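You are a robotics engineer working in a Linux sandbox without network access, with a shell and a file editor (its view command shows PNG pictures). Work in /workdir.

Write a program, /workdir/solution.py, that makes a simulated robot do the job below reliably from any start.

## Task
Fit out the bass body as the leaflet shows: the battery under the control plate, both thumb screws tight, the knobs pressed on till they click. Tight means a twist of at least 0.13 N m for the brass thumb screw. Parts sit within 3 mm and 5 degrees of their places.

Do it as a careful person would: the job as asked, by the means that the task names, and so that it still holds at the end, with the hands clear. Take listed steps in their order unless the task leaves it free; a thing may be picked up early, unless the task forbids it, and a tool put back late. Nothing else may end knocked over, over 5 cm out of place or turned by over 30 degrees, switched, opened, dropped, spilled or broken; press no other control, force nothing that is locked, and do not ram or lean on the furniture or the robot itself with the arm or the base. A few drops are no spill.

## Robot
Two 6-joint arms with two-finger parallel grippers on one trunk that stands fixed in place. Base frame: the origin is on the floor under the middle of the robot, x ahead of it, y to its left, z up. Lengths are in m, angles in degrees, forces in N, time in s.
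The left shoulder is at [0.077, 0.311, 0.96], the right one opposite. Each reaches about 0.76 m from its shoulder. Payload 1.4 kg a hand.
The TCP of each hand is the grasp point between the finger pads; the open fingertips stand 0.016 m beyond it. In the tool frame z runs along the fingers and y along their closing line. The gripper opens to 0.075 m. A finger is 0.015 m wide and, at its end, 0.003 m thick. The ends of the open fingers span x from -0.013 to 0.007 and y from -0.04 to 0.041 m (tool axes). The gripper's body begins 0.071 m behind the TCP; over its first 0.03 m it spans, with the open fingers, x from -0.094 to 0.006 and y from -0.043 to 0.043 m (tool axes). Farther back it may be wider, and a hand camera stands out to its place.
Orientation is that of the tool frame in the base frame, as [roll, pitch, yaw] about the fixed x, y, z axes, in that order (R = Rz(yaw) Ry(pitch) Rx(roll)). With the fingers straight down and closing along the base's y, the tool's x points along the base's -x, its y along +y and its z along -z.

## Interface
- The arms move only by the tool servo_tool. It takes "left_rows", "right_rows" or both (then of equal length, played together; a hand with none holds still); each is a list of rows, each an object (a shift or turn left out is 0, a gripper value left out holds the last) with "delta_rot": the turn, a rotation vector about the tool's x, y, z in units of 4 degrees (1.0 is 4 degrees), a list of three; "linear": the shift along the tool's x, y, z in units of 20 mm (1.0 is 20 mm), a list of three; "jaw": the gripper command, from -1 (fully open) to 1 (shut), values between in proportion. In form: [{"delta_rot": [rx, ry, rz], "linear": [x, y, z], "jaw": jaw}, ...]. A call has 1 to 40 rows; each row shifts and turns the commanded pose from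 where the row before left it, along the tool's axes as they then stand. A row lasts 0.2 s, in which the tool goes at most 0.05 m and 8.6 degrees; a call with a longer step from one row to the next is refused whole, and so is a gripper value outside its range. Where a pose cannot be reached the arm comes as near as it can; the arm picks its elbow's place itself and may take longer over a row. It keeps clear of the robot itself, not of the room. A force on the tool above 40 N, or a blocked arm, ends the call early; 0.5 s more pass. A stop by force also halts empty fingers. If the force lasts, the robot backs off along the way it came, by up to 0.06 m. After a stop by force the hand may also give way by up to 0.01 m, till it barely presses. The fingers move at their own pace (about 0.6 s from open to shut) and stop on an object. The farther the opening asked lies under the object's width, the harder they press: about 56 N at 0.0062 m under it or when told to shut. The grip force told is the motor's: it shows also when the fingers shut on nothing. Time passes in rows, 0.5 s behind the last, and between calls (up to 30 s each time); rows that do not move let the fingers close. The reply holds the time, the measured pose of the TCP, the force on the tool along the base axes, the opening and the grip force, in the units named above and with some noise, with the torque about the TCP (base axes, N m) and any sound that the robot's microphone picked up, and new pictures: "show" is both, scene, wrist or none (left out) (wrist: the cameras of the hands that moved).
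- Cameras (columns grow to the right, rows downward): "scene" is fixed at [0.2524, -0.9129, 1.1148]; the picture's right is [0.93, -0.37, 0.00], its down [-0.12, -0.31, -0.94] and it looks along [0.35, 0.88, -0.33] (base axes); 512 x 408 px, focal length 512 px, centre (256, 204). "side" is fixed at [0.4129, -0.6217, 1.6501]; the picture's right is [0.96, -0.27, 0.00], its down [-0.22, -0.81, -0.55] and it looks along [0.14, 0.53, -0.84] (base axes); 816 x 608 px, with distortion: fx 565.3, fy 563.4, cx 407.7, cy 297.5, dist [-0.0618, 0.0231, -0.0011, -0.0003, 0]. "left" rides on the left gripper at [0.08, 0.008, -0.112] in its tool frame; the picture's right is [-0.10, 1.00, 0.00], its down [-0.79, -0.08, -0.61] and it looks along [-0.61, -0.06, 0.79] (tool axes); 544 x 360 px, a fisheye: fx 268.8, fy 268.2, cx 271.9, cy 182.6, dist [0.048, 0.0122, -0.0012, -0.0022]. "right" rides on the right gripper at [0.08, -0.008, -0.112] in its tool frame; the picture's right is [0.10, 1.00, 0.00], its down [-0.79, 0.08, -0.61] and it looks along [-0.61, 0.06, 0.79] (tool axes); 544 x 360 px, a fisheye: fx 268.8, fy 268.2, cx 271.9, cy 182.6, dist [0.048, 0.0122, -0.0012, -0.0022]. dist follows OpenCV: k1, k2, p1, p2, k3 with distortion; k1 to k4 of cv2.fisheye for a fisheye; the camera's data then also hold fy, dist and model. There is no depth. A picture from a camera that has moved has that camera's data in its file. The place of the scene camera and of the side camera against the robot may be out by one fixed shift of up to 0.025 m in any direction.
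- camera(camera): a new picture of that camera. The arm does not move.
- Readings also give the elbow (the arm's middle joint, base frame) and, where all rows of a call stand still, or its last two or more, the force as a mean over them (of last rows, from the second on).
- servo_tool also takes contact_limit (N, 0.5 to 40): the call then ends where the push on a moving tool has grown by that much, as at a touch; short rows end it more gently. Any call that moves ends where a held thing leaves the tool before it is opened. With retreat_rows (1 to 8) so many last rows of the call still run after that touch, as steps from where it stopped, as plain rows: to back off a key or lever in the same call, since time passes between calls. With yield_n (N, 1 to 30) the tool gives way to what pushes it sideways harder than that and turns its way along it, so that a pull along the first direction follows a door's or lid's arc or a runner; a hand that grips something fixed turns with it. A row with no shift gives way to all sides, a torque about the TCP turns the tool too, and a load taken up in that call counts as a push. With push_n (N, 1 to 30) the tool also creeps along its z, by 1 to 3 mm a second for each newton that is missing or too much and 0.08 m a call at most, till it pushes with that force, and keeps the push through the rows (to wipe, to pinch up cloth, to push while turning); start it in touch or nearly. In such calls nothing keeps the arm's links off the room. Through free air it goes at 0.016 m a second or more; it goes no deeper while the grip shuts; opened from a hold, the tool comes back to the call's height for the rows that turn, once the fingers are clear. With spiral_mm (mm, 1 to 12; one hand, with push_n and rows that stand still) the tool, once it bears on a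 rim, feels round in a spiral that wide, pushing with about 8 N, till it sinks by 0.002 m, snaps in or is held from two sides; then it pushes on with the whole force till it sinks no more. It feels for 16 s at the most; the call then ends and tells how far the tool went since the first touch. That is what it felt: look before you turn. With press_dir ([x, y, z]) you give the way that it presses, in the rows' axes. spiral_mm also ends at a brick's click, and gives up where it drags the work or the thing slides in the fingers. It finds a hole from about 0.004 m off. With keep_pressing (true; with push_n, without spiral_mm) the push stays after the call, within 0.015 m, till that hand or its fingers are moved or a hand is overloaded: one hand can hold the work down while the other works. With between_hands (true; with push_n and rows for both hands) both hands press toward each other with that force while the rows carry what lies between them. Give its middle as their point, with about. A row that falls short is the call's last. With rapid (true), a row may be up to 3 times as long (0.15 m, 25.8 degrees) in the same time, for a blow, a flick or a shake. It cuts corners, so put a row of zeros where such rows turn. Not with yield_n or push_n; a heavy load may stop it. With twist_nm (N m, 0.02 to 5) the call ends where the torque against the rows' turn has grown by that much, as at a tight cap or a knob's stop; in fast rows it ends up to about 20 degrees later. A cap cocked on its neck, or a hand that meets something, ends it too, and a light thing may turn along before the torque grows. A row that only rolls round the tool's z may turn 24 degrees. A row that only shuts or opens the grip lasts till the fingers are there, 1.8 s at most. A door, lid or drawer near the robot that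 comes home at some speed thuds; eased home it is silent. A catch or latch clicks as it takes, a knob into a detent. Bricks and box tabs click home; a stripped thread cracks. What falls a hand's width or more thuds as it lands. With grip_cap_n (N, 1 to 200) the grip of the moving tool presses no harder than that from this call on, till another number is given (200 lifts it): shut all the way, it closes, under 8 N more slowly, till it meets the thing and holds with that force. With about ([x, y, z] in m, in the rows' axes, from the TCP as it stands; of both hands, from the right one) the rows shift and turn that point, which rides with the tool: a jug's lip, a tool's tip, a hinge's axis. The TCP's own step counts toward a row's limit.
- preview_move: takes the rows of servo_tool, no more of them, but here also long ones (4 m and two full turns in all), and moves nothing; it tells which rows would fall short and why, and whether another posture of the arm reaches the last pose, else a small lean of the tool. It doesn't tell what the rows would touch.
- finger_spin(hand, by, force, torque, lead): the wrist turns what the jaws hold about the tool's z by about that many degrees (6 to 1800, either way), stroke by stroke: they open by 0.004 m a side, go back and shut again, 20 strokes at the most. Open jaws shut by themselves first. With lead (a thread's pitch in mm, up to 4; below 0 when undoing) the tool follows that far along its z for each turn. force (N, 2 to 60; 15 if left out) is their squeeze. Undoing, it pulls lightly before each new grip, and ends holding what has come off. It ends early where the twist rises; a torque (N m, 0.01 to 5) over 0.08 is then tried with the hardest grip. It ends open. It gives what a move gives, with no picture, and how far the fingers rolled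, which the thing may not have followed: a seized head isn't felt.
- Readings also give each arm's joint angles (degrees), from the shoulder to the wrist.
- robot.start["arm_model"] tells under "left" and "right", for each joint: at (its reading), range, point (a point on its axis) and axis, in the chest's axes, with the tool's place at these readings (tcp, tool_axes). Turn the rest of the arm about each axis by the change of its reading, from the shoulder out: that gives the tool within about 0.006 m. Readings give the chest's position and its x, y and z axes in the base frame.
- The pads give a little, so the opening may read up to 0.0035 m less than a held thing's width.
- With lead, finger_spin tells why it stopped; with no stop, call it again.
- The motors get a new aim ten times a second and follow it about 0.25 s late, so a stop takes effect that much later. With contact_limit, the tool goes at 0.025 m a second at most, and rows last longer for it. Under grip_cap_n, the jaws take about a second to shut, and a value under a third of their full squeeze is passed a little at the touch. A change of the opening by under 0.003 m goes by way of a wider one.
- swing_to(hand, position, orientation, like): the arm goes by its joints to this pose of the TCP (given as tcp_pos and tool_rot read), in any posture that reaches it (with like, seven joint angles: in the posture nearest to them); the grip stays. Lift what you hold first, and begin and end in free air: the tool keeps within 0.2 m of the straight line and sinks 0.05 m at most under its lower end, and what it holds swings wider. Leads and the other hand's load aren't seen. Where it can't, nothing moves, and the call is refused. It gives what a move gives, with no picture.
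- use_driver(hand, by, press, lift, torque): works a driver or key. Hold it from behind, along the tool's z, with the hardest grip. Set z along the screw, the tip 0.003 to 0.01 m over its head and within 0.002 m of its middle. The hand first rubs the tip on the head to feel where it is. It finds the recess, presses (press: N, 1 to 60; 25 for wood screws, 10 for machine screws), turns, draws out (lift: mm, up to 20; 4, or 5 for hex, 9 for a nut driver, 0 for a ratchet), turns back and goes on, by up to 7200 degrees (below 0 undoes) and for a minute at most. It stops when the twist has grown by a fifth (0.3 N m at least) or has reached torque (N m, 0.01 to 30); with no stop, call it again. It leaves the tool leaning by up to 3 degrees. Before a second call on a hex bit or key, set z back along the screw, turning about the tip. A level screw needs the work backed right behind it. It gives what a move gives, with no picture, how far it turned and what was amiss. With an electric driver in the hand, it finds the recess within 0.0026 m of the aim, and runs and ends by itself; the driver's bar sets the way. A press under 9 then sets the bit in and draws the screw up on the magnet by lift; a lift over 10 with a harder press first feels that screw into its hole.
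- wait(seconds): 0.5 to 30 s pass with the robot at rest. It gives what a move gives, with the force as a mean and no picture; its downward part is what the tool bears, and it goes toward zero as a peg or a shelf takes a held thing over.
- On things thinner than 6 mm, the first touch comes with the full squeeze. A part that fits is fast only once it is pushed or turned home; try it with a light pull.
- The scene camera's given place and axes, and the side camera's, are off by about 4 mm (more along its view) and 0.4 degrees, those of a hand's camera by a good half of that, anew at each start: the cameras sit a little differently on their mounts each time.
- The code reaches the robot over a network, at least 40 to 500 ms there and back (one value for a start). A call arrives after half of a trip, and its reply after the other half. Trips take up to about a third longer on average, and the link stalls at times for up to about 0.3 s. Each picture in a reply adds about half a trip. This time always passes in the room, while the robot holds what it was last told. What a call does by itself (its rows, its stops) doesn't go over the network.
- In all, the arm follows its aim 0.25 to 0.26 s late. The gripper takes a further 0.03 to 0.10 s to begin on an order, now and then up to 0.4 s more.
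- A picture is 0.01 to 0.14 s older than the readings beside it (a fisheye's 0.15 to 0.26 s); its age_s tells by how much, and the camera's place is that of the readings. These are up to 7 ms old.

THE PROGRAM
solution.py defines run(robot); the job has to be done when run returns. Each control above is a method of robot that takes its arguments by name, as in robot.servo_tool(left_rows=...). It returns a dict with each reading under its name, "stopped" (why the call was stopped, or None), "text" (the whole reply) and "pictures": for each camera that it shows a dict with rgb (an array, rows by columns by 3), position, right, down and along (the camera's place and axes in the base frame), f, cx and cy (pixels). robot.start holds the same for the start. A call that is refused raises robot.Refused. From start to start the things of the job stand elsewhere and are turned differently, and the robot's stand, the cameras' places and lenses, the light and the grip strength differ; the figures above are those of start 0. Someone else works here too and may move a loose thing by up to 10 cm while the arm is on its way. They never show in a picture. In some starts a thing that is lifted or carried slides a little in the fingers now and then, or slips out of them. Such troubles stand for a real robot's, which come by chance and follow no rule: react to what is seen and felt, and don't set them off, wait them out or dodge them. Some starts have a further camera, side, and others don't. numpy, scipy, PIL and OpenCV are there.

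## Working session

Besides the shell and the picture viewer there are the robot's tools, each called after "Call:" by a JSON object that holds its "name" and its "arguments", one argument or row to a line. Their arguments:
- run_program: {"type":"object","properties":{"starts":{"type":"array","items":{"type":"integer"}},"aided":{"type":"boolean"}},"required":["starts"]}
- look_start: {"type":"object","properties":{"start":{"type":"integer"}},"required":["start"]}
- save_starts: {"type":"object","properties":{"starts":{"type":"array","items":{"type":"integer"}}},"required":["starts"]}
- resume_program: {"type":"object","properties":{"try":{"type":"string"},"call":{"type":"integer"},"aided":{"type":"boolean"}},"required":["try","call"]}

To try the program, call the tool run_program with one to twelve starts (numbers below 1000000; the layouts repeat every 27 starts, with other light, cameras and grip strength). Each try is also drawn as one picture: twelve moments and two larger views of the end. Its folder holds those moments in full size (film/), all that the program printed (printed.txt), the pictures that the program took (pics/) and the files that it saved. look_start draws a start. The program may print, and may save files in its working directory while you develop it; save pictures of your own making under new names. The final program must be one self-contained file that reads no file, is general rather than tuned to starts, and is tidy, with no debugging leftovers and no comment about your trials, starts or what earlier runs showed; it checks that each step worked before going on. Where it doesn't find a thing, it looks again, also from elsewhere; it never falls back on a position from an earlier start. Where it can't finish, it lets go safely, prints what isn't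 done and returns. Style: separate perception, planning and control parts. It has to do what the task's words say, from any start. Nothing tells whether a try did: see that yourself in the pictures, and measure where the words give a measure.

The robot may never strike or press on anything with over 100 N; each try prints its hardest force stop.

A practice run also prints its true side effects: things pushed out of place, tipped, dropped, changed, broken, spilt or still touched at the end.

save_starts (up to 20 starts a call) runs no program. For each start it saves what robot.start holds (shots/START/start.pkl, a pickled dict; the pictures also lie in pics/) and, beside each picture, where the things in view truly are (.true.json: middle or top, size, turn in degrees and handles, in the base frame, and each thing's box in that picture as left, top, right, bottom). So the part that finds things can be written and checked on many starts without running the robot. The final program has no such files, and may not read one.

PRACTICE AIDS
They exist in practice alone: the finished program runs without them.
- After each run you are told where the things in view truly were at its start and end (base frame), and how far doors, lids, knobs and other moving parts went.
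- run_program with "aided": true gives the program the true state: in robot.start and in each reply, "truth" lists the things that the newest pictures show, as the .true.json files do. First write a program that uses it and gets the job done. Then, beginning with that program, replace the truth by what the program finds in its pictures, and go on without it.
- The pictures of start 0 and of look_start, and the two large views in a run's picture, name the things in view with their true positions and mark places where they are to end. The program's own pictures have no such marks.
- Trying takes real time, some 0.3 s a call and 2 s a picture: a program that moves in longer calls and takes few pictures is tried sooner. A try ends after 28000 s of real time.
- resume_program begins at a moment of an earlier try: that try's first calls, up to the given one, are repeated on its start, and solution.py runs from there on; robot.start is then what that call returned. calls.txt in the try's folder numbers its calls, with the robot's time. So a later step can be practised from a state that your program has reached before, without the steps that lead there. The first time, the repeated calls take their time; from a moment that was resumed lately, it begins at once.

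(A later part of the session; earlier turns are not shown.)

```bash
cd /workdir && cat src/35* src/40*
```

```text
# ======================================================================================================
# Perception: the body, the trays, and the calibration of the arms against them
# ======================================================================================================

class Grid:
    """Square cells over the work area; rows go along y and columns along x."""

    def __init__(self, cell, low=(0.0, -0.8), high=(1.0, 0.8)):
        self.cell, self.low = cell, np.array(low)
        self.xy = np.stack(np.meshgrid(*(np.arange(a, b, cell) for a, b in zip(low, high))), -1)
        self.shape = self.xy.shape[:2]

    def at_height(self, height):
        return np.dstack([self.xy, np.broadcast_to(height, self.shape)])

    def fill(self, image, loop, value):
        return cv2.fillPoly(image, [np.int32((loop[:, :2] - self.low) / self.cell * 8)], value, shift=3)

    def mask(self, loops):
        image = np.zeros(self.shape, np.uint8)
        for loop in loops:
            self.fill(image, loop, 1)
        return image

    def look_up(self, image, points):
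        cells = np.int32((points[..., :2] - self.low) / self.cell + 0.5)
        return image[np.clip(cells[..., 1], 0, self.shape[0] - 1), np.clip(cells[..., 0], 0, self.shape[1] - 1)]


def warmth(rgb):
    return (rgb[..., 0] - rgb[..., 2]) / (rgb[..., 0] + rgb[..., 2] + 15)


def trace_sides(rectangle, spacing, inset):
    """A contour along a rectangle's sides, short of its corners, with the warmer colour outside."""
    contour = trace(rectangle, spacing) + np.eye(7)[6]
    return contour[norm(contour[:, None, :3] - rectangle).min(1) > inset]


class Fixture:
    """A large thing that stays where it is.  Its place is x, y and yaw."""

    height, place, found = TABLE, np.zeros(3), False
    PATTERN_GRID = Grid(0.004, (-0.26, -0.26), (0.261, 0.261))
    SEARCH_GRID = Grid(0.004, (-0.1, -0.8), (1.15, 0.8))

    @property
    def pose(self):
        return level_pose(*self.place[:2], self.height, self.place[2])

    def search(self, view):
        """The place at which the fixture's pattern best matches the picture, seen as from above."""
        pixels = view.project(self.SEARCH_GRID.at_height(self.height))
        feature = self.feature(sample(view.rgb, pixels)) * sample(view.clear, pixels, cv2.INTER_NEAREST)
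        matches = []
        for yaw in self.yaws:
            pattern = cv2.GaussianBlur(np.float32(self.pattern(turn(Z, yaw))), (0, 0), 1)
            _, score, _, corner = cv2.minMaxLoc(cv2.matchTemplate(np.float32(feature), pattern, cv2.TM_CCORR))
            matches.append((score, *(self.SEARCH_GRID.xy[corner[::-1]] - self.PATTERN_GRID.low), yaw))
        return max(matches)[1:]


class Body(Fixture):
    height, yaws = BODY_TOP, range(-180, 180, 4)
    RIMS = np.vstack([trace_sides(rim, 0.004, 0.003) for rim in POCKETS + [CAVITY]])

    def contour(self, eye):
        return self.RIMS

    def feature(self, rgb):
        return np.clip((warmth(rgb) - 0.35) * 8, -1, 1)

    def pattern(self, pose):
        whole = self.PATTERN_GRID.mask([apply(pose, BODY_OUTLINE)])
        holes = self.PATTERN_GRID.mask([apply(pose, rim) for rim in POCKETS + [CAVITY, BRIDGE]])
        return cv2.erode(whole, disc(6)) - 3.0 * holes - 0.7 * (cv2.dilate(whole, disc(6)) - whole)


class Tray(Fixture):
    yaws = range(-90, 90, 3)
    FELT, RIM = 0.005, 0.011

    def __init__(self, length, width):
        self.inside, self.outside = oblong(length - 7, width - 7), oblong(length + 7, width + 7)
        self.middle = trace_sides(oblong(length, width), 0.009, 0.012)

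    def contour(self, eye):
        """The inner and outer edge of the moulded rim; which line of it shows depends on the side it is seen from."""
        points, tangents = self.middle[:, :3], self.middle[:, 3:6]
        outward = np.cross(tangents, Z)
        slope = (dot(eye - points, outward) / eye[2])[:, None]
        grazed = unit(outward - slope * Z)
        inner = np.where(slope > 0, 10.2 * Z - 1.14 * grazed, 5.4 * Z - 2.65 * grazed) - 1.96 * outward
        outer = np.where(slope > 0, 7.8 * Z + 1.19 * grazed, 10.2 * Z + 1.14 * grazed) + 1.96 * outward
        return np.c_[np.r_[points + MM * inner, points + MM * outer], np.r_[tangents, -tangents], np.ones(2 * len(points))]

    def feature(self, rgb):
        ridge = cv2.morphologyEx(rgb[..., 0] - rgb[..., 2], cv2.MORPH_TOPHAT, disc(3))
        return np.clip(ridge / (rgb[..., 0] + 25) * 8, 0, 1)

    def pattern(self, pose):
        rim = self.PATTERN_GRID.mask([apply(pose, self.outside)]) - self.PATTERN_GRID.mask([apply(pose, self.inside)])
        return rim - cv2.GaussianBlur(np.float32(rim), (0, 0), 3)


class Calibration:
    """A Kalman filter over both arms' errors and the places of the fixtures."""

    def __init__(self, models, fixtures):
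        self.models, self.fixtures = models, fixtures
        size = ArmModel.ERROR_MEAN.size
        self.state = np.r_[np.tile(ArmModel.ERROR_MEAN.ravel(), len(models)), np.zeros(3 * len(fixtures))]
        self.root = np.diag(np.r_[np.tile(ArmModel.ERROR_SPREAD.ravel(), len(models)), np.zeros(3 * len(fixtures))])
        self.span = {hand: slice(size * n, size * (n + 1)) for n, hand in enumerate(models)}
        self.span.update({fixture: slice(2 * size + 3 * n, 2 * size + 3 * n + 3) for n, fixture in enumerate(fixtures)})
        for hand, model in models.items():
            model.errors = self.state[self.span[hand]].reshape(-1, 6)
        for fixture in fixtures:
            fixture.place = self.state[self.span[fixture]]

    def loosen(self, owner, spread):
        noise = np.zeros((len(self.state), np.size(spread)))
        noise[self.span[owner]] = np.diag(np.ravel(spread))
        self.root = np.linalg.qr(np.c_[self.root, noise].T, mode="r").T

    def note_travel(self, hand, degrees):
        """Forgets the slack of the joints that have moved."""
        keep = np.ones_like(ArmModel.ERROR_MEAN)
        keep[ArmModel.SLACK] = 0.9 * np.exp(-np.abs(degrees) / (1, 10, 10, 10, 10, 10))
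        self.state[self.span[hand]] *= keep.ravel()
        self.root[self.span[hand]] *= keep.reshape(-1, 1)
        self.loosen(hand, np.sqrt(1 - keep ** 2) * ArmModel.ERROR_SPREAD + 0.01 * ArmModel.ERROR_SPREAD)

    def camera_rates(self, hand, joints, mount):
        """The camera's twist for a unit of each entry of the state."""
        model, rates = self.models[hand], np.zeros((6, len(self.state)))
        pose = model.true_pose(joints) @ mount
        varied = model.true_pose(joints, model.errors + 1e-5 * np.eye(model.errors.size).reshape(-1, 6, 6)) @ mount
        rates[:, self.span[hand]] = np.transpose([twist_between(pose, other) for other in varied]) / 1e-5
        return rates

    def anchor(self, fixture, view, camera_rates):
        """Puts a fixture where the picture shows it: unsure by as much as the camera's pose, and a little more."""
        fixture.place[:] = fixture.search(view)
        ray = fixture.pose[:3, 3] - view.eye
        moves = camera_rates[:3] + np.cross(camera_rates[3:].T, ray).T
        level = moves[:2] - np.outer(ray[:2] / ray[2], moves[2])
        self.root[self.span[fixture]] = np.r_[level, np.degrees(camera_rates[5:])] @ self.root
        self.loosen(fixture, (0.005, 0.005, 2.5))

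    def update(self, view, hand, joints, mount, contours, newcomer=None):
        """Corrects the state and the view's pose by one picture.

        contours maps each fixture to what gives its contour and to the mask of where it may be seen.  Returned is,
        for each, how many of its points were in view and how many of them on an edge.  A newcomer is first searched
        for; if the picture then doesn't bear it out, all stays as it was."""
        before = self.state.copy(), self.root.copy(), view.pose
        camera_rates = self.camera_rates(hand, joints, mount)
        if newcomer:
            self.anchor(newcomer, view, camera_rates)
        start, counts = self.state.copy(), {}

        def settle(values):
            self.state[:] = start + self.root @ values
            view.pose = self.models[hand].true_pose(joints) @ mount

        def observe(values, reach):
            settle(values)
            profiles, all_rates = [], []
            for fixture, (contour_for, clear) in contours.items():
                contour = carry_contour(fixture.pose, contour_for(apply(invert(fixture.pose), view.eye)))
                seen, strength, rates = view.edges(contour, reach, clear)
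                rows = -twist_rates(contour[seen, :3], rates, view.eye) @ camera_rates
                own = twist_rates(contour[seen, :3], rates, fixture.pose[:3, 3])
                rows[:, self.span[fixture]] = own[:, (0, 1, 5)] * (1, 1, np.radians(1))
                counts[fixture] = len(rows)
                profiles.append(strength)
                all_rates.append(rows @ self.root)
            return np.vstack(profiles), np.vstack(all_rates)

        values, root, on_edge = align(observe, len(self.state))
        settle(values)
        self.root = self.root @ root
        shares = np.split(on_edge, np.cumsum(list(counts.values())))
        support = {fixture: (len(share), share.sum()) for fixture, share in zip(counts, shares)}
        if newcomer:
            in_view, agreeing = support[newcomer]
            newcomer.found = agreeing > max(0.65 * in_view, 0.52 * len(newcomer.contour(Z)))
            if not newcomer.found:
                self.state[:], self.root, view.pose = before
        return support


def measure_mount(view, gap):
    """The camera's pose in the tool's frame, from the fingers in a picture whose view has the nominal one."""
    contour = np.array([np.r_[a + share * (b - a), unit(b - a), 0] for line in FINGER_LINES
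                        for side in both_fingers(line, gap) for a, b in zip(side, side[1:])
                        for share in (0.1, 0.3, 0.5, 0.7, 0.9)])
    nominal, spread = view.pose, np.array([0.0022, 0.0018, 0.0022, 0.003, 0.003, 0.003])

    def observe(values, reach):
        view.pose = nudge(nominal, values * spread)
        seen, strength, rates = view.edges(contour, reach, view.clear)
        return strength, -twist_rates(contour[seen, :3], rates, view.eye) * spread

    return nudge(nominal, align(observe, 6)[0] * spread)


# ======================================================================================================
# Perception: the parts
# ======================================================================================================

def behind(faces, points, eye):
    """Whether a convex piece, given by its faces, hides each point from the eye."""
    depth, rate = points @ faces[:, :3].T + faces[:, 3] + 0.3 * MM, (eye - points) @ faces[:, :3].T
    crossing = -depth / np.where(rate == 0, 1e-12, rate)
    return np.where(rate < 0, crossing, 0).max(1) < np.where(rate < 0, 1, crossing).min(1)


def part_lines(kind, pose, eye):
    """The contours of a part that this eye can see: the outline of its main piece, and its details."""
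    eye = apply(invert(pose), eye)
    spacing = max(norm(eye) / 100, kind.radius / 20)
    loops = [silhouette(piece, eye) for piece in kind.pieces] + kind.marks
    outline, *details = [trace(loop, spacing, 6) for loop in loops]
    details = np.vstack([outline[:0]] + details)
    return carry_contour(pose, outline), carry_contour(pose, details[~behind(kind.faces, details[:, :3], eye)])


def fit_part(kind, guess, views, freedom):
    """The pose that lays a part's lines on the edges in some views.  Each row of freedom is a twist by which the
    guess may well be out."""
    def observe(values, reach):
        pose, profiles, all_rates = nudge(guess, values @ freedom), [], []
        for view in views:
            contour = np.vstack(part_lines(kind, pose, view.eye))
            seen, strength, rates = view.edges(contour, reach, view.clear)
            profiles.append(strength)
            all_rates.append(twist_rates(contour[seen, :3], rates, pose[:3, 3]) @ freedom.T)
        return np.vstack(profiles), np.vstack(all_rates)

    return nudge(guess, align(observe, len(freedom))[0] @ freedom)


def leeway(level, height, tilt, yaw):
    """The freedom of a part that stands on something, from spreads in mm and degrees."""
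    return np.diag(np.r_[MM * np.array([level, level, height]), np.radians([tilt, tilt, yaw])])


def ramp(values, zero, one):
    return np.clip((values - zero) / (one - zero), 0, 1)


def local_median(values, mask):
    coarse = np.uint8(np.clip(128 + 100 * values * mask, 0, 255))[::4, ::4]
    return cv2.resize(np.float32(cv2.medianBlur(coarse, 31)), values.shape[::-1]) / 100 - 1.28


def colour_maps(rgb, grey, table, felt):
    """How well each pixel has each colour, from 0 to 255.  grey is the table's colour; table and felt are masks."""
    red, green, blue = cv2.split(np.log((cv2.GaussianBlur(rgb, (0, 0), 0.7) + 6) / (grey + 6)))
    warm, purple, yellow = red - blue, red + blue - 2 * green, green - blue
    light = green - felt * (np.median(green[felt > 0]) if felt.any() else 0)
    light -= local_median(light, table | felt)
    tint = yellow - local_median(yellow, table)
    maps = {"brass": ramp(-purple - np.maximum(0.6 * warm - 0.25, 0.16), -0.04, 0.04) * ramp(yellow, 0.22, 0.34),
            "cream": ramp(tint + 0.15 * light, 0.03, 0.11) * ramp(warm, 0.55, 0.42) * ramp(purple, 0.0, -0.04),
            "rosewood": ramp(purple + 0.25 * warm, 0.05, 0.13) * ramp(abs(warm - 0.48), 0.43, 0.28) * ramp(light, 0.1, -0.25),
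            "blue": ramp(purple - 0.3 * warm, 0.17, 0.32) * ramp(warm, -0.15, -0.35),
            "black": ramp(light - 1.2 * felt * np.clip(warm + 0.3, -0.1, 0.25), -0.45, -0.9) * ramp(abs(warm), 0.55, 0.4)
            * ramp(yellow, 0.25, 0.15),
            "plain": ramp(abs(warm + 0.1), 0.65, 0.5) * ramp(abs(purple), 0.2, 0.1) * ramp(light, -1.1, -0.7)}
    return {name: np.uint8(255 * shares) for name, shares in maps.items()}


def edge_support(view, contour):
    """How much of a contour is in view, and how much of that lies on edges; both from 0 to 1."""
    if not len(contour):
        return 0.0, 0.0
    seen, strength, _ = view.edges(contour, 2, view.clear)
    offsets, weights = edge_peaks(strength)
    return seen.mean(), np.minimum(2 * weights * (np.abs(offsets) < 1.0), 1).max(1).sum() / max(len(weights), 1)


def likeness(kind, pose, view):
    """How much of a part at this pose would be in view, and how like it the picture is there (1 is perfect)."""
    outline, details = part_lines(kind, pose, view.eye)
    (in_view, on_edge), (details_in_view, details_on_edge) = edge_support(view, outline), edge_support(view, details)
    if in_view < 0.3:
        return 0.0, 0.0
    detail = 0.25 * details_in_view * min(len(details) / 8, 1) * (details_on_edge - 0.3)
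    if kind.colour not in view.colours:
        return in_view, on_edge + detail

    def share(colour, mask):
        return cv2.mean(view.colours[colour], mask & view.clear)[0] / 255

    inside = view.paint([outline[:, :3]])
    ring = cv2.dilate(inside, disc(5)) - cv2.dilate(inside, disc(2))
    inside = cv2.erode(inside, disc(1))
    if kind.patch is not None and apply(invert(pose), view.eye)[2] > kind.patch[0, 2]:
        patch, other_end = (view.paint([apply(pose @ turn(Z, yaw), kind.patch)]) & inside for yaw in (0, 180))
        detail += 0.3 * (share(kind.colour, other_end) - share(kind.colour, patch))
        inside -= patch
    coloured = share(kind.colour, inside) - share(kind.colour, ring & view.ground)
    cluttered = 1 - share("plain", ring & view.ground) if (ring & view.ground).any() else 0.0
    return in_view, 0.5 * on_edge + 0.5 * coloured - 0.3 * cluttered + detail


def appraise(kind, pose, views):
    """The likeness over several views; a part that stands upright is thought a little likelier."""
    in_view, scores = np.transpose([likeness(kind, pose, view) for view in views])
    return in_view @ scores / max(in_view.sum(), 0.85) + 0.03 * (tilt_of(pose) < 30)


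def cover_blob(kind, poses, view, feature, pixel):
    """Tries a part's silhouettes near a pixel.  Returned are the sum of feature under the best, and its pose."""
    loops = [view.project(silhouette(apply(pose, kind.pieces[0]), view.eye)) - pixel for pose in poses]
    half = int(min(np.abs(np.vstack(loops)).max(), 150)) + 2
    window = cv2.getRectSubPix(feature, (4 * half + 1, 4 * half + 1), pixel.tolist())
    matches = []
    for loop in loops:
        template = cv2.fillPoly(np.zeros((2 * half + 1,) * 2, np.float32), [np.int32((loop + half) * 8)], 1, shift=3)
        matches.append(cv2.minMaxLoc(cv2.matchTemplate(window, template, cv2.TM_CCORR))[1::2])
    best = matches.index(max(matches))
    before, after = view.on_level(np.array([pixel, pixel + matches[best][1] - half]), poses[best][2, 3])
    return matches[best][0], shift(*(after - before)) @ poses[best]


def guesses_at(kinds, view, feature, pixel, level):
    """The kinds and rough poses of parts on a level that would account for a blob of colour at a pixel."""
    guesses = []
    for kind in kinds:
        for rest in (UPRIGHT, *kind.rests):
            poses = kind.resting(rest, 15 if kind.radius < 0.02 else 10)
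            middles = apply(poses, kind.pieces[0]).mean(1)
            poses[:, :3, 3] += view.on_level(pixel, level + middles[0, 2]) - middles
            two_ways = len(poses) > 18
            cover, pose = cover_blob(kind, poses[:len(poses) // (1 + two_ways)], view, feature, pixel)
            guesses.append((cover, kind, pose))
            if two_ways:
                middle = shift(*apply(pose, kind.pieces[0]).mean(0))
                guesses.append((cover, kind, middle @ turn(Z, 180) @ invert(middle) @ pose))
    best = max(guess[0] for guess in guesses)
    return [(kind, pose) for cover, kind, pose in guesses if cover > (0.75 if tilt_of(pose) > 1 else 0.3) * best]


def plate_guesses(view):
    """Rough poses of the control plate, which mirrors the room and so is known by its outline alone."""
    def doubled_slopes(image):
        across, down = (np.atleast_3d(cv2.Sobel(image, cv2.CV_32F, *order)) for order in ((1, 0), (0, 1)))
        slopes = np.dstack([(across ** 2 - down ** 2).sum(2), (2 * across * down).sum(2)])
        return slopes / (norm(slopes)[..., None] + 0.3)

    grid, small, level = Grid(0.002, (0.1, -0.7), (0.95, 0.7)), Grid(0.002, (-0.09, -0.09), (0.091, 0.091)), TABLE + 0.017
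    pixels = view.project(grid.at_height(level))
    slopes = doubled_slopes(np.log(sample(view.rgb, pixels) + 10))
    slopes *= cv2.erode(sample(view.ground, pixels, cv2.INTER_NEAREST), disc(1))[..., None]
    matches = []
    for yaw in range(0, 180, 3):
        outline = small.mask([apply(turn(Z, yaw), silhouette(PLATE.pieces[0], 10 * Z))])
        template = doubled_slopes(cv2.GaussianBlur(np.float32(outline), (0, 0), 0.8))
        _, score, _, corner = cv2.minMaxLoc(cv2.matchTemplate(slopes, template, cv2.TM_CCORR))
        matches.append((score, *(grid.xy[corner[::-1]] - small.low), level + 2 * MM, yaw))
    peaks = [match for n, match in enumerate(matches) if match >= max(matches[n - 1], matches[(n + 1) % len(matches)])]
    return [(PLATE, level_pose(*match[1:])) for match in sorted(peaks)[-3:]]


@dataclass(eq=False)
class Part:
    kind: Kind
    pose: np.ndarray
    score: float = 0.0
    seat: int = None


def best_part(guesses, views):
    """Fits guesses from the last of some views, and returns the part that all of them bear out best."""
    parts = []
    for kind, guess in guesses:
        freedom = leeway(1.2, 0.5, 0.5, 6)
        if kind is PLATE:
            freedom = np.vstack([leeway(2, 0.5, 2.5, 1.5), np.r_[0.006 * unit(guess[:3, 3] - views[-1].eye), 0, 0, 0]])
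        pose = fit_part(kind, guess, views, freedom)
        parts.append(Part(kind, pose, appraise(kind, pose, views)))
    return max(parts, key=lambda part: part.score, default=None)


def find_parts(kinds, views, level_at, region=1):
    """The parts of these kinds in a region of the last view.  level_at gives the height of the ground at a pixel."""
    view, parts = views[-1], []
    if PLATE in kinds:
        parts.append(best_part(plate_guesses(view), views))
    for colour, shares in view.colours.items():
        alike = [kind for kind in kinds if kind.colour == colour]
        blobs = cv2.morphologyEx((shares > 127) & view.ground & region, cv2.MORPH_OPEN, disc(2))
        feature = np.float32(shares / 127 - 0.9)
        feature = np.where(view.ground, feature, np.minimum(feature, 0.2) * view.clear)
        for _ in range(10 * bool(alike)):
            count, labels, stats, middles = cv2.connectedComponentsWithStats(blobs)
            sizes = stats[1:, 4] * (norm(view.on_level(middles[1:], TABLE) - view.eye) / view.focal[0]) ** 2
            sizes[sizes > 12 * max(kind.radius for kind in alike) ** 2] = 0
            if count < 2 or sizes.max() < 0.35 * min(kind.radius for kind in alike) ** 2:
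                break
            blob = 1 + np.argmax(sizes)
            part = best_part(guesses_at(alike, view, feature, middles[blob], level_at(middles[blob])), views)
            spent = labels == blob
            if part and part.score > SURE_ENOUGH:
                parts.append(part)
                spent = view.paint([silhouette(apply(part.pose, part.kind.corners), view.eye)], 3) > 0
                feature[spent] = -0.3
            blobs[spent] = 0
    return [part for part in parts if part and part.score > SURE_ENOUGH]


SURE_ENOUGH = 0.42
```

```bash
cd /workdir && cat src/45* src/50* src/60*
```

```text
# ======================================================================================================
# Perception: what is known of the world
# ======================================================================================================

def read_tool(reply, hand):
    return make_pose(Rotation.from_euler("xyz", reply[f"{hand}_tool_rot"], degrees=True).as_matrix(),
                     reply[f"{hand}_tcp_pos"])


def read_camera(picture):
    axes = Rotation.from_matrix(np.c_[picture["right"], picture["down"], picture["along"]])
    return make_pose(axes.as_matrix(), picture["position"])


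class World:
    MAP = Grid(0.002)

    def __init__(self, start):
        self.models = {hand: ArmModel(hand) for hand in HANDS}
        self.body, self.trays = Body(), {"left": Tray(265.7, 165.1), "right": Tray(306, 185.1)}
        self.calibration = Calibration(self.models, [self.body, *self.trays.values()])
        self.mounts, self.greys, self.parts = {}, {}, []
        for hand in HANDS:
            picture = start["pictures"][hand]
            nominal = invert(read_tool(start, hand)) @ read_camera(picture)
            self.mounts[hand] = measure_mount(View(picture, nominal), FULL_GAP)

    def seat_pose(self, kind, seat):
        return self.body.pose @ shift(*(MM * np.array(kind.seats[seat])))

    def heights(self, parts=()):
        """A map of the heights of the furniture, the body and these parts."""
        heights = np.full(self.MAP.shape, TABLE, np.float32)
        for tray in self.trays.values():
            if tray.found:
                self.MAP.fill(heights, apply(tray.pose, tray.outside), TABLE + Tray.RIM)
                self.MAP.fill(heights, apply(tray.pose, tray.inside), TABLE + Tray.FELT)
        self.MAP.fill(heights, apply(self.trays["right"].pose, oblong(27, 80, 0, -49)), TABLE + 0.017)
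        heights[cv2.dilate(self.MAP.mask([apply(self.body.pose, BODY_OUTLINE)]), disc(3)) > 0] = BODY_TOP
        for loop in [apply(self.body.pose, loop) for loop in BODY_RELIEF] + [ROBOT_SLAB]:
            self.MAP.fill(heights, loop, loop[0, 2])
        for part in parts:
            for piece in part.kind.pieces:
                corners = apply(part.pose, piece)
                outline = silhouette(corners, corners[0] + 10 * Z)
                heights = np.maximum(heights, self.MAP.fill(np.zeros_like(heights), outline, corners[:, 2].max()))
        return heights

    def take_in(self, hand, picture, joints, gap, load=()):
        """Calibrates an arm by its camera's picture, and returns the view.  load: the pieces that the hand holds."""
        tool = self.models[hand].true_pose(joints)
        view = View(picture, tool @ self.mounts[hand])
        view.clear &= 1 - view.paint([silhouette(apply(tool, piece), view.eye)
                                      for piece in both_fingers(FINGER, gap) + [FINGER_RAIL]] + [ROBOT_SLAB], 3)
        pieces = [apply(tool, piece) for piece in load]
        pieces += [apply(part.pose, piece) for part in self.parts for piece in part.kind.pieces]
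        clear = view.clear & 1 - view.paint([silhouette(piece, view.eye) for piece in pieces], 2)
        fixtures = self.calibration.fixtures
        self.support = None
        for newcomer in (self.body, self.trays[hand]):
            if not newcomer.found and (self.body.found or newcomer is self.body):
                contours = {f: (f.contour, clear) for f in fixtures if f.found or f is newcomer}
                support = self.calibration.update(view, hand, joints, self.mounts[hand], contours, newcomer)
                if newcomer.found:
                    self.support = support
        if self.support is None and self.body.found:
            contours = {f: (f.contour, clear) for f in fixtures if f.found}
            self.support = self.calibration.update(view, hand, joints, self.mounts[hand], contours)
        return view

    def read_colours(self, hand, view):
        """Gives a view its maps of colours, and a mask of where bare table or felt would be seen."""
        def outline(pose, piece):
            return silhouette(apply(pose, piece), view.eye)

        middle = apply(self.body.pose, (0.119, 0, 0)) / MM
        table = view.paint([trace(oblong(650, 1200, TABLE / MM + 10, middle[0] - 30, middle[1]), 0.02)[:, :3]])
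        body = view.paint([apply(self.body.pose, BODY_OUTLINE) - depth * Z for depth in (0, 0.013, 0.026, 0.04)], 2)
        wood, felt = np.zeros_like(table), np.zeros_like(table)
        for tray in self.trays.values():
            if tray.found:
                inside = [view.paint([apply(tray.pose, tray.inside) + height * Z]) for height in (Tray.FELT, Tray.RIM)]
                felt |= cv2.erode(inside[0] & inside[1], disc(1))
                wood |= view.paint([apply(tray.pose, tray.outside) + height * Z for height in (0, Tray.RIM)], 1) & ~felt
        wood |= view.paint([outline(self.trays["right"].pose, piece) for piece in [SCREW_BLOCK] + PLATE_SUPPORTS], 1)
        view.ground = view.clear & table & ~body & ~wood
        bare = view.ground & ~felt
        if bare.sum() > 8000 or hand not in self.greys:
            self.greys[hand] = np.median(view.rgb[bare > 0 if bare.any() else view.clear > 0], 0)
        view.colours = colour_maps(view.rgb, self.greys[hand], bare, view.ground & felt)


# ======================================================================================================
# Planning
# ======================================================================================================

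FINGERTIPS = MM * np.array([-1.0, 0.0, 10.0])      # the point of the tool's frame that holds a part
PICK_SPARE, RELEASE_SPARE = 0.009, 0.006           # how much wider than the part the fingers are opened


def hand_pose(point, heading, tilt):
    """The tool with its fingertips at a point, the fingers leaning from straight down toward a heading."""
    return shift(*point) @ turn(Z, heading) @ turn(Y, -tilt) @ FINGERS_DOWN @ shift(*-FINGERTIPS)


def raised(pose, height):
    return shift(z=height) @ pose


def outline_points(loops, spacing):
    return np.vstack([np.vstack([loop, trace(loop, spacing, 1)[:, :3]]) for loop in loops])


class Hand:
    """Points on the outside of the gripper and its camera, in the tool's frame."""
    BACK = MM * np.array([(7.5, 22, -51), (7.5, 6.5, -13), (7.5, 2.5, 13), (5, 2.5, 16), (-7, 2.5, 16),
                          (-22, 3, -7), (-50, 6, -48), (-87, 10, -63)])
    FINGERS = np.vstack(both_fingers(outline_points([BACK, BACK * (1, 0, 1)], 0.009), 0))
    HOUSING = outline_points([oblong(108, 96, z, -44) for z in (-68, -100, -140)] + [oblong(60, 16, -122, 40)]
                             + [oblong(34, 46, z, 80) for z in (-95, -129)], 0.014)
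    POINTS = np.vstack([FINGERS, HOUSING])
    SPREAD = np.outer(np.repeat([0.5, -0.5, 0], [len(FINGERS) // 2] * 2 + [len(HOUSING)]), Y)

    @classmethod
    def points(cls, gaps):
        return cls.POINTS + np.multiply.outer(gaps, cls.SPREAD)


class Grasps:
    """All the ways to hold a kind of part: the tool's pose in the part's frame, the width held, and a cost."""

    def __init__(self, kind):
        table = [(hand_pose(MM * np.array(point), heading + side, tilt) @ shift(z=-back * MM), width * MM,
                  0.25 * back + norm(np.array(point[:2])) / 15 + abs(tilt) / 60)
                 for point, heading, width in kind.holds for side in (0, 180) for back in (0, 2, 4)
                 for tilt in (range(-176, 180, 8) if kind.rests else range(-40, 50, 8))]
        self.poses, self.widths, self.costs = (np.array(column) for column in zip(*table))


@dataclass
class Transfer:
    """One hand takes a part by a grasp and sets it down at a target pose."""
    hand: str
    grasp: np.ndarray
    width: float
    target: np.ndarray
    final: bool


class Planner:
    """Chooses poses and routes for the hands among the given obstacles."""

    GRASPS = {}

    def __init__(self, world, without=None):
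        self.world = world
        self.heights = world.heights([part for part in world.parts if part is not without])
        self.tight, self.wide = cv2.dilate(self.heights, disc(1)), cv2.dilate(self.heights, disc(4))

    def clearance(self, points, heights):
        return (points[..., 2] - World.MAP.look_up(heights, points)).min(-1)

    def strain(self, hand, tools, gaps):
        """What each tool pose costs for being near a joint's end or an obstacle; infinite where it can't be had."""
        model = self.world.models[hand]
        margins = model.margin(model.rough_joints(tools))
        costs = np.where(margins > 2, 3 * np.maximum(1 - margins / 20, 0) ** 2, np.inf)
        able = np.isfinite(costs)
        points = apply(tools[able], Hand.points(np.broadcast_to(gaps, able.shape)[able]))
        costs[able] += np.where(self.clearance(points, self.tight) < 1.4 * MM, np.inf,
                                1.0 * (self.clearance(points, self.wide) < 1.4 * MM))
        return costs

    def transfer(self, part, seat):
        kind = part.kind
        if kind not in self.GRASPS:
            self.GRASPS[kind] = Grasps(kind)
        grasps = self.GRASPS[kind]
        options = []
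        for hand in HANDS:
            take = self.strain(hand, part.pose @ grasps.poses, grasps.widths + PICK_SPARE) + grasps.costs
            for yaw in range(0, 360, kind.period or 15):
                target = seat @ turn(Z, yaw)
                costs = take + 2 * self.strain(hand, target @ grasps.poses, grasps.widths + RELEASE_SPARE)
                best = np.argmin(costs)
                options.append((costs[best], Transfer(hand, grasps.poses[best], grasps.widths[best], target, True)))
        cost, best = min(options, key=lambda option: option[0])
        return best if np.isfinite(cost) else None

    def viewpoint(self, hand, point, distance, roll=0.0, tilt=-15.0):
        """A tool pose from which the camera has a point in the open upper half of its picture."""
        radial = np.degrees(np.arctan2(*(point - self.world.models[hand].foot[:3, 3])[1::-1]))
        spot = self.world.mounts[hand][:3, 3] + distance * unit(np.array([-0.3, 0, 1])) - FINGERTIPS
        rolls, tilts = (grid.ravel() for grid in np.meshgrid(np.arange(-105, 106, 15), np.arange(-45, 66, 5)))
        tools = hand_pose(point, radial + rolls, tilts) @ shift(*-spot)
        costs = self.strain(hand, tools, FULL_GAP) + np.abs(rolls - roll) / 60 + np.abs(tilts - tilt) / 15
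        costs += 100 * (self.clearance(apply(tools, Hand.points(FULL_GAP)), self.wide) < 0.02)
        return tools[np.argmin(costs)] if costs.min() < 100 else None

    def lifted(self, hand, pose, height):
        """A tool pose raised to a height, and leaning outward or inward as far as the joints need for that."""
        model, pose = self.world.models[hand], raised(pose, max(0.0, height - pose[2, 3]))
        axis = unit(np.cross(pose[:3, 3] - model.foot[:3, 3], Z))
        leans = np.array(sorted(range(-30, 41), key=abs))
        poses = nudge(pose, np.outer(np.radians(leans), np.r_[0, 0, 0, axis]))
        return poses[np.argmax(np.minimum(model.margin(model.rough_joints(poses)), 4))]

    def route(self, hand, start, goal, load=()):
        """The two poses, over the start and over the goal, between which the joints can swing evenly."""
        model, points = self.world.models[hand], np.vstack([Hand.points(FULL_GAP), Hand.points(0.0), *load])
        heights = cv2.dilate(self.wide, disc(5))
        for floor in np.arange(TABLE, 1.0, 0.01):
            ends = np.array([self.lifted(hand, pose, floor) for pose in (start, goal)])
            swing = model.true_pose(np.linspace(*model.within_limits(model.joints_for(ends)), 30))
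            if self.clearance(apply(swing, points), heights).min() > 0.022:
                break
        return ends


# ======================================================================================================
# Control: one arm
# ======================================================================================================

def eased(count):
    """Shares of a way, one for each row, that start and end gently."""
    return 0.5 - 0.5 * np.cos(np.pi * np.arange(1, count + 1) / count)[:, None]


class Arm:
    """Moves one arm's tool to poses in the world.

    The soft joints come to rest off their aim, so the aim is kept beyond the goal by a twist, the trim."""

    def __init__(self, robot, world, hand):
        self.robot, self.world, self.hand, self.model = robot, world, hand, world.models[hand]
        self.joints, self.travelled, self.load = np.zeros(6), np.zeros(6), ()
        self.note(robot.start)
        self.take_aim()

    @property
    def pose(self):
        return self.model.true_pose(self.joints)

    @property
    def gap(self):
        return self.reply[f"{self.hand}_finger_gap"]

    def note(self, reply):
        joints = self.model.read_joints(read_tool(reply, self.hand))
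        self.travelled = self.travelled + np.abs(joints - self.joints)
        self.reply, self.joints = reply, joints

    def take_aim(self):
        """Makes the commanded pose, which the robot doesn't report, the present one."""
        self.aim, self.trim = self.joints, np.zeros(6)
        if "commanded pose is now the measured one" not in self.reply["text"]:
            self.note(self.robot.swing_to(hand=self.hand, position=self.reply[f"{self.hand}_tcp_pos"],
                                          orientation=self.reply[f"{self.hand}_tool_rot"]))

    def play(self, aims, gap=None, **options):
        """Commands these joint readings, one to a row.  Returns whether the call ran to its end."""
        poses = self.model.read_pose(np.vstack([self.aim, aims]))
        rows = [{"linear": (step[:3, 3] / 0.02).tolist(),
                 "delta_rot": (Rotation.from_matrix(step[:3, :3]).as_rotvec(degrees=True) / 4).tolist()}
                for step in invert(poses[:-1]) @ poses[1:]]
        if gap is not None:
            rows[0]["jaw"] = float(1 - 2 * min(gap / FULL_GAP, 1))
        for first in range(0, len(rows), 40):
            self.note(self.robot.servo_tool(**{f"{self.hand}_rows": rows[first:first + 40]}, **options))
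            if self.reply["stopped"] or "out of reach" in self.reply["text"]:
                self.take_aim()
                return False
        self.aim = aims[-1]
        return True

    def line(self, start, goal, speed):
        """The aims along a straight line from an aim to a pose."""
        origin = self.model.true_pose(start)
        twist = twist_between(origin, goal)
        count = int(1.5 + max(norm(twist[:3]) / (0.2 * speed), norm(twist[3:]) / 0.07))
        return self.model.within_limits(self.model.joints_for(nudge(origin, eased(count) * twist)))

    def swing(self, start, goal):
        """The aims between two aims, with all joints turning evenly."""
        poses = self.model.read_pose(np.linspace(start, goal, 11))
        distance, degrees = 10 * np.max([gap_between(*pair) for pair in zip(poses, poses[1:])], 0)
        return start + eased(int(1.5 + max(distance / 0.028, degrees / 4.8, 18 * np.sqrt(distance)))) * (goal - start)

    def travel(self, goal, planner, gap=None):
        """Goes up, across over all obstacles, and down to a pose."""
        over_start, over_goal = planner.route(self.hand, self.pose, goal, self.load)
        up = self.line(self.aim, over_start, 0.08)
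        across = self.swing(up[-1], self.model.within_limits(self.model.joints_for(over_goal)))
        self.trim = np.zeros(6)
        return self.play(np.vstack([up, across, self.line(across[-1], goal, 0.06)]), gap)

    def move(self, goal, speed=0.04, gap=None, **options):
        """Goes straight to a pose."""
        return self.play(self.line(self.aim, nudge(goal, self.trim), speed), gap, **options)

    def descend(self, goal, tolerance, rounds=2):
        """Comes down to a pose by steps and trims the aim after each; the joints' friction then keeps its sign."""
        for _ in range(rounds):
            for height in (10 * MM, 6 * MM, 3 * MM, 0.0):
                self.move(raised(goal, height))
                error = twist_between(self.pose, raised(goal, height))
                if height:
                    self.trim = np.clip(self.trim + 0.7 * error, -0.02, 0.02)
            if norm(error[:2]) < tolerance and abs(error[2]) < 1.3 * MM:
                return
            self.move(raised(goal, 18 * MM))

    def stay(self, rows=1, gap=None, **options):
        return self.play(np.tile(self.aim, (rows, 1)), gap, **options)

    def look(self):
        self.stay(2, show="wrist")
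        self.world.calibration.note_travel(self.hand, self.travelled)
        self.travelled = np.zeros(6)
        return self.world.take_in(self.hand, self.reply["pictures"][self.hand], self.joints, self.gap, self.load)
```

```bash
cd /workdir && cat build.py ed.py tt tr.py dev/rec.py dev/p2.py dev/lg.py dev/t0.py
```

```text
"""python build.py [dev suffix files...] -> solution.py ; always writes dev/sol.py"""
import glob,sys
s=''.join(open(f).read() for f in sorted(glob.glob('/workdir/src/*.py')))
open('/workdir/dev/sol.py','w').write(s)
if sys.argv[1:]!=['-']:
    open('/workdir/solution.py','w').write(s+''.join('\n\n'+open(f).read() for f in sys.argv[1:]))
def sub(f,a,b):
    import glob; f=glob.glob('/workdir/src/%s*'%f)[0] if isinstance(f,int) else f
    s=open(f).read(); assert s.count(a)==1,(f,a,s.count(a)); open(f,'w').write(s.replace(a,b))
def between(f,a,b,new):
    "replaces from marker a up to (not including) marker b (None = end)"
    import glob; f=glob.glob('/workdir/src/%s*'%f)[0] if isinstance(f,int) else f
    s=open(f).read(); i=s.index(a); j=s.index(b,i+1) if b else len(s); open(f,'w').write(s[:i]+new+s[j:])
#!/bin/bash
# tt RUN START [grep pattern] : compact trace
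sed -E "s/\"(left|right) joints allow[^]]*\](, )?//; s/'stops so far': '[^']*'//; s/array//; s/  */ /g; s/\[ /[/g" /workdir/runs/$1_start$2/trace.txt | grep -v '{}$' | grep -E "${3:-.}" | cut -c1-${W:-260} | head -c ${N:-6000}
import json,glob
def truth(i):
    out=[]
    for f in sorted(glob.glob(f'/workdir/shots/{i}/pics/*.true.json')):
        for t in json.load(open(f))['things']:
            if not any(t['name']==o['name'] and t.get('centre')==o.get('centre') for o in out): out.append(t)
    return out
import pickle,time,os,json,sys,traceback
np.set_printoptions(suppress=True,precision=1,linewidth=200)
START=int(os.getcwd().split('start')[-1].split('/')[0].split('_')[0]) if 'start' in os.getcwd() else -1
class Rec:
    def __init__(s,r): s.r=r; s.start=r.start; s.Refused=r.Refused; s.f=open('log.pk','wb'); s.n=0; s.t=open('trace.txt','w'); s.dump('start',{},r.start)
    def dump(s,name,kw,rep):
        d=dict(rep); d['pictures']={h:dict(p,rgb=cv2.imencode('.png',np.asarray(p['rgb']))[1]) for h,p in (rep.get('pictures') or {}).items() if h in HANDS}
        pickle.dump((name,kw,d),s.f); s.f.flush()
    def __getattr__(s,name):
        def call(**kw):
            rep=getattr(s.r,name)(**kw); s.n+=1; s.dump(name,kw,rep)
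            odd={k:v for k,v in rep.items() if v is not None and not any(k.endswith(e) for e in('time','tcp_pos','tool_rot','wrist_force','wrist_torque','finger_gap','grip_force','joint angles','elbow','chest position','chest axes','text','pictures','truth','mean force','z of','stops so far'))}
            if odd: say('   !',name,odd)
            return rep
        return call
def say(*a): print(REC.n,*a,file=REC.t,flush=True)
def record(robot):
    global REC; REC=Rec(robot); return REC
def mmdeg(t): return np.r_[t[:3]*1000,np.degrees(t[3:])]
NAME={'saddle':SADDLE,'cream':CREAM_PICKUP,'long':LONG_PICKUP,'rest':THUMB_REST,'battery':BATTERY,'plate':PLATE,'screw':SCREW,'knob':KNOB}
def run(robot):
    robot=record(robot); W=World(robot.start); A={h:Arm(robot,W,h) for h in HANDS}
    sys.path.insert(0,'/workdir'); from tr import truth
    TR=truth(START); W.body.place[:2]=(.4,0)
    def park(h): A[h].travel(hand_pose((.3,.5 if h=='left' else -.5,.93),40 if h=='left' else -40,10),Planner(W),FULL_GAP)
    def look(a,tag):
        v=a.look(); say('look',tag,' '.join('%d/%d'%x[::-1] for x in (W.support or {}).values())); return v
    for h in HANDS: park(h)
    h=SIDE[START]; a=A[h]; s=1 if h=='left' else -1
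    for p,d,roll,tilt in (((.45,0),.33,0,0),((.42,0),.25,-50*s,0),((.5,.15*s),.25,40*s,20),((.5,.3*s),.33,0,-15),((.35,.3*s),.26,60*s,-20),((.6,.3*s),.25,-30*s,25)):
        T=Planner(W).viewpoint(h,np.r_[p,.74],d,roll,tilt); a.travel(T,Planner(W)); look(a,'survey')
    b=[t for t in TR if 'body' in t['name']][0]; off=apply(W.body.pose,[.119,-.005,0])-b['centre']; off[2]=0; say('off',off*1000)
    for t in TR:
        for k in NAME:
            if k in t['name']: W.parts.append(Part(NAME[k],level_pose(*(t['centre']+off),t['yaw'])))
    def true(kind,near):
        c=[t for t in a.reply.get('truth') or [] if any(k in t['name'] and NAME[k] is kind for k in NAME)]
        if c: t=min(c,key=lambda t:norm(t['centre']+off-near[:3,3])); return (t['centre']+off-near[:3,3])*1000,t['yaw'],t['tilt'],t['foot_top_z']
    FT=lambda:(a.reply[h+'_wrist_force'],a.reply[h+'_wrist_torque'])
    if h=='left':
        cam=invert(read_tool(robot.start,h))@read_camera(robot.start['pictures'][h])
        if START==25:
          for tilt,roll in ((60,0),(78,0),(70,35),(70,-35),(75,90),(60,90)):
            T=hand_pose((.55,.545,.8),15,tilt)@turn(Z,roll); P=Hand.points(0.)
            T=raised(T,TABLE+.004-apply(T,P)[:,2].min()); a.travel(raised(T,.02),Planner(W),0.); a.descend(T,.01,1)
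            for z in range(3,34,3):
                a.move(raised(T,-z*MM)); e=mmdeg(twist_between(raised(T,-z*MM),a.pose))
                if z>6: say('cam',tilt,roll,z,'err',e[2].round(1),'camz',((a.pose@cam)[2,3]*1000-720).round(1),'tcpz',(a.pose[2,3]*1000-720).round(1),'model',(apply(a.pose,P)[:,2].min()*1000-720).round(1),FT()[0][2])
                if e[2]>9: break
        else:
          for part in [p for p in W.parts if p.kind in KINDS[:3] and p.pose[0,3]>.3]:
            c=part.pose[:3,3]+Z*part.kind.corners[:,2].max(); d=unit((c-(.06,.3,0))*(1,1,0)); r=norm((c-(.06,.3,0))[:2])
            T=hand_pose(c,np.degrees(np.arctan2(d[1],d[0])),55)@turn(Z,90 if part.kind is not CREAM_PICKUP else 60); T=raised(T,c[2]-apply(T,Hand.FINGERS)[:,2].min()); T=shift(*(-d*.003))@T
            a.travel(raised(T,.02),Planner(W),0.); v=look(a,'pre'); Q=fit_part(part.kind,part.pose,[v],leeway(3,.5,.5,3))[0]; T=shift(*(Q-part.pose)[:2,3])@T; part.pose=Q; say('drag',part.kind.name,r.round(2),true(part.kind,part.pose))
            a.descend(raised(T,.002),.002,1); a.move(raised(T,-.008)); say(' down',mmdeg(twist_between(T,a.pose)),FT()); T=shift(*(-d*.025))@T; a.move(raised(T,-.008),.02); say(' end',mmdeg(twist_between(T,a.pose)),FT())
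            a.move(raised(T,.03)); look(a,'post'); say(' moved',true(part.kind,part.pose))
        return park(h)
    for kind in (PLATE,SCREW):
        for seat in range(len(kind.seats)):
            for part in sorted([p for p in W.parts if p.kind is kind and p.seat is None],key=lambda p:abs(p.pose[0,3]-.4)):
                P=Planner(W,part); tr=P.transfer(part,W.seat_pose(kind,seat))
                if tr: break
            if not tr: say('NO PLAN',kind.name); continue
            say('==',kind.name,seat)
            a.travel(Planner(W).viewpoint(h,part.pose[:3,3],.2),Planner(W),FULL_GAP); v0=look(a,'view')
            part.pose,_,on=fit_part(kind,part.pose,[v0],leeway(3,.5,.5,3))
            tr=P.transfer(part,W.seat_pose(kind,seat)) or tr
            a.travel(raised(part.pose@tr.grasp,.025),Planner(W)); v=look(a,'pre')
            part.pose,_,on=fit_part(kind,part.pose,[v],leeway(1.5,.5,.5,2)); say('fit',on.mean().round(2),true(kind,part.pose),'tilt',180-tilt_of(tr.grasp).round(),tr.grasp[:3,3]*1000)
            G=part.pose@tr.grasp
            a.stay(1,tr.width+PICK_SPARE); a.descend(G,1.5*MM); e=mmdeg(twist_between(G,a.pose))
            a.stay(2,0,grip_cap_n=6); g1=a.gap; a.stay(2,0,grip_cap_n=200); say('grasp',e,'gap',g1*1000,a.gap*1000,a.reply[h+'_grip_force'])
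            W.parts.remove(part); H=invert(a.pose)@part.pose; H[1,3]=invert(tr.grasp)[1,3]; a.load=[apply(H,p) for p in kind.pieces]
            def inhand(H,tag):
                v=look(a,tag); T=a.pose; f=np.array([np.r_[unit(np.cross(T[:3,1],Z))*1.2*MM,0,0,0],np.r_[T[:3,1]*.7*MM,0,0,0],np.r_[Z*.6*MM,0,0,0],np.r_[0,0,0,T[:3,1]*.012],np.r_[0,0,0,Z*.012]])
                Q,_,on=fit_part(kind,T@H,[v],f); H2=invert(T)@Q; say('inhand',mmdeg(twist_between(H,H2)),'%d/%d'%(on.sum(),len(on)),true(kind,Q)); return H2
            rel=invert(W.body.pose)@tr.target
            goal=lambda z:raised(W.body.pose@rel@invert(H),z*MM)
            a.travel(goal(kind.entry+18),P); H=inhand(H,'hover')
            err=lambda:mmdeg(twist_between(goal(0),a.pose))
            for k in range(4):
                a.descend(goal(kind.entry+2),.6*MM); say('above',err(),'trim',mmdeg(a.trim))
                a.move(goal(-5),.02); say(' push',err(),FT())
                if err()[2]<2: break
                for rad in (1.5,2.5,3.5):
                    t=np.linspace(0,2*np.pi,11); a.play(a.model.joints_for(nudge(goal(-4),a.trim+np.c_[rad*MM*np.cos(t),rad*MM*np.sin(t),np.zeros((11,4))]))); say(' wiggle',rad,err(),FT())
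                    if err()[2]<2: break
                if err()[2]<2: break
                a.move(goal(kind.entry+20))
            H=inhand(H,'pushed'); z=err()[2]
            a.move(goal(z)); a.stay(2,tr.width+PICK_SPARE); say('open',err()); a.load=()
            part.seat=seat; part.pose=W.seat_pose(kind,seat); W.parts.append(part)
            if kind is SCREW:
                p=part.pose[:3,3]+.0085*Z; rad=np.degrees(np.arctan2(p[1]+.3,p[0]-.06)); best=None
                for tilt in (0,8,16,24,32):
                    hs=rad+np.arange(105,-106,-7.); ok=a.model.margin(a.model.rough_joints(raised(hand_pose(p,hs,tilt),.008)))>4; m=len(hs)//2
                    if ok[m]:
                        lo=hi=m
                        while lo>0 and ok[lo-1]: lo-=1
                        while hi<len(hs)-1 and ok[hi+1]: hi+=1
                        best=(tilt,hs[lo:hi+1]); break
                tilt,hs=best; say('strokes',tilt,hs[0]-hs[-1]); turned=0
                J=lambda T:a.model.joints_for(np.array([nudge(t,a.trim*(1,1,1,0,0,0)) for t in T]))
                a.travel(raised(hand_pose(p,hs[0],tilt),.015),Planner(W),.03)
                for k in range(30):
                    a.descend(hand_pose(p,hs[0],tilt),.002,1); e=mmdeg(twist_between(hand_pose(p,hs[0],tilt),a.pose))
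                    a.stay(2,0,grip_cap_n=15); y0=yaw_of(a.pose); g=a.gap
                    done=not a.play(J(raised(hand_pose(p,hs[1:],tilt),-.004)),twist_nm=.1); turned+=(y0-yaw_of(a.pose))%360; ft=FT()
                    a.stay(2,.03,show='wrist'); t=true(kind,part.pose); say('stroke',k,e[:3],round(g*1000,1),round(turned),ft,t)
                    if t: p[2]=part.pose[2,3]+.0085+t[0][2]*MM
                    back=hs[::-1][wrap(hs[::-1]-rad)>wrap(yaw_of(a.pose)+180-rad)]
                    a.move(raised(hand_pose(p,back[0],tilt),.014)); a.play(J(raised(hand_pose(p,back,tilt),.014)))
                    if done: break
                a.descend(hand_pose(p,hs[0],tilt),.002,1); hd=hs[0]
                for cap in (10,20,30,200):
                    a.stay(3,0,grip_cap_n=cap); out=[]; y0=yaw_of(a.pose)
                    for k in range(7): hd-=2.5; a.play(J(hand_pose(p,np.array([hd,hd]),tilt))); out.append((round(float(wrap(y0-yaw_of(a.pose))),1),FT()[1][2]))
                    gf=a.reply[h+'_grip_force']; a.stay(2,.03,show='wrist'); say('cap',cap,gf,out,true(kind,part.pose))
            a.move(raised(a.pose,.04))
            v=look(a,'after'); Q,_,on=fit_part(kind,part.pose,[v],leeway(1,3,2,2)); say('RESULT',kind.name,mmdeg(twist_between(part.pose,Q)),on.mean().round(2),true(kind,part.pose))
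    park(h)
SIDE={21:'right',11:'right',17:'left',25:'left'}
from fing import *; import sys
def load(run,n):
    L=[]; f=open(f'/workdir/runs/{run}_start{n}/log.pk','rb')
    while True:
        try: L.append(pickle.load(f))
        except Exception: return L
def pic(rep):
    h,p=next(iter(rep['pictures'].items())); return cv2.imdecode(p['rgb'],1)
def label(im,s): return cv2.putText(np.ascontiguousarray(im),str(s),(3,14),0,.5,(0,255,255),1)
if __name__=='__main__':
    ims=[]
    for a in sys.argv[2:]:
        n,c=a.split(':'); L=load(sys.argv[1],n)
        for k in c.split(','):
            k=int(k)
            while not L[k][2]['pictures']: k-=1
            ims.append(label(pic(L[k][2])[:290],f'{n}:{k}'))
    wr('a',grid(ims,3))
def aims(L,h):
    "yields (k,name,kw,reply,commanded pose after the call)"
    C=rpose(L[0][2],h)
    for k,(name,kw,r) in enumerate(L):
        rows=kw.get(h+'_rows')
        if name=='swing_to' and kw['hand']==h: C=rpose({h+'_tcp_pos':kw['position'],h+'_tool_rot':kw['orientation']},h)
        elif rows:
            for w in rows: C=C@make_pose(rotation_of(np.radians(4*np.array(w['delta_rot']))),.02*np.array(w['linear']))
        else: continue
        if r['stopped']: C=rpose(r,h)
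        yield k,name,kw,r,C
from tdet import *
G=Grid(.001,(-.17,-.2),(.4,.19)); out=[]
for z in (-.02,):
    acc=np.zeros(G.shape); cnt=np.zeros(G.shape)
    for v in V:
        if v.pose[2,2]>-.5: continue
        P=apply(v.fix[0],G.at_height(z).reshape(-1,3)).reshape(G.shape+(3,)); px=v.project(P); c=sample(v.clear,px,cv2.INTER_NEAREST)*(unit(P-v.eye)[...,2]<-.6)
        rgb=np.float32(sample(v.rgb,px)); acc+=c*((warmth(rgb)>.3)|(rgb[...,1]<42)); cnt+=c
    im=cv2.cvtColor(np.uint8(255*acc/np.maximum(cnt,1)),cv2.COLOR_GRAY2RGB); im=up(im,2)
    cv2.polylines(im,[np.int32((BODY_OUTLINE[:,:2]-G.low)*2000)],True,(255,0,0)); out.append(rule(im[::-1],-.17,.19,.0005))
wr('a',grid(out,1))
```

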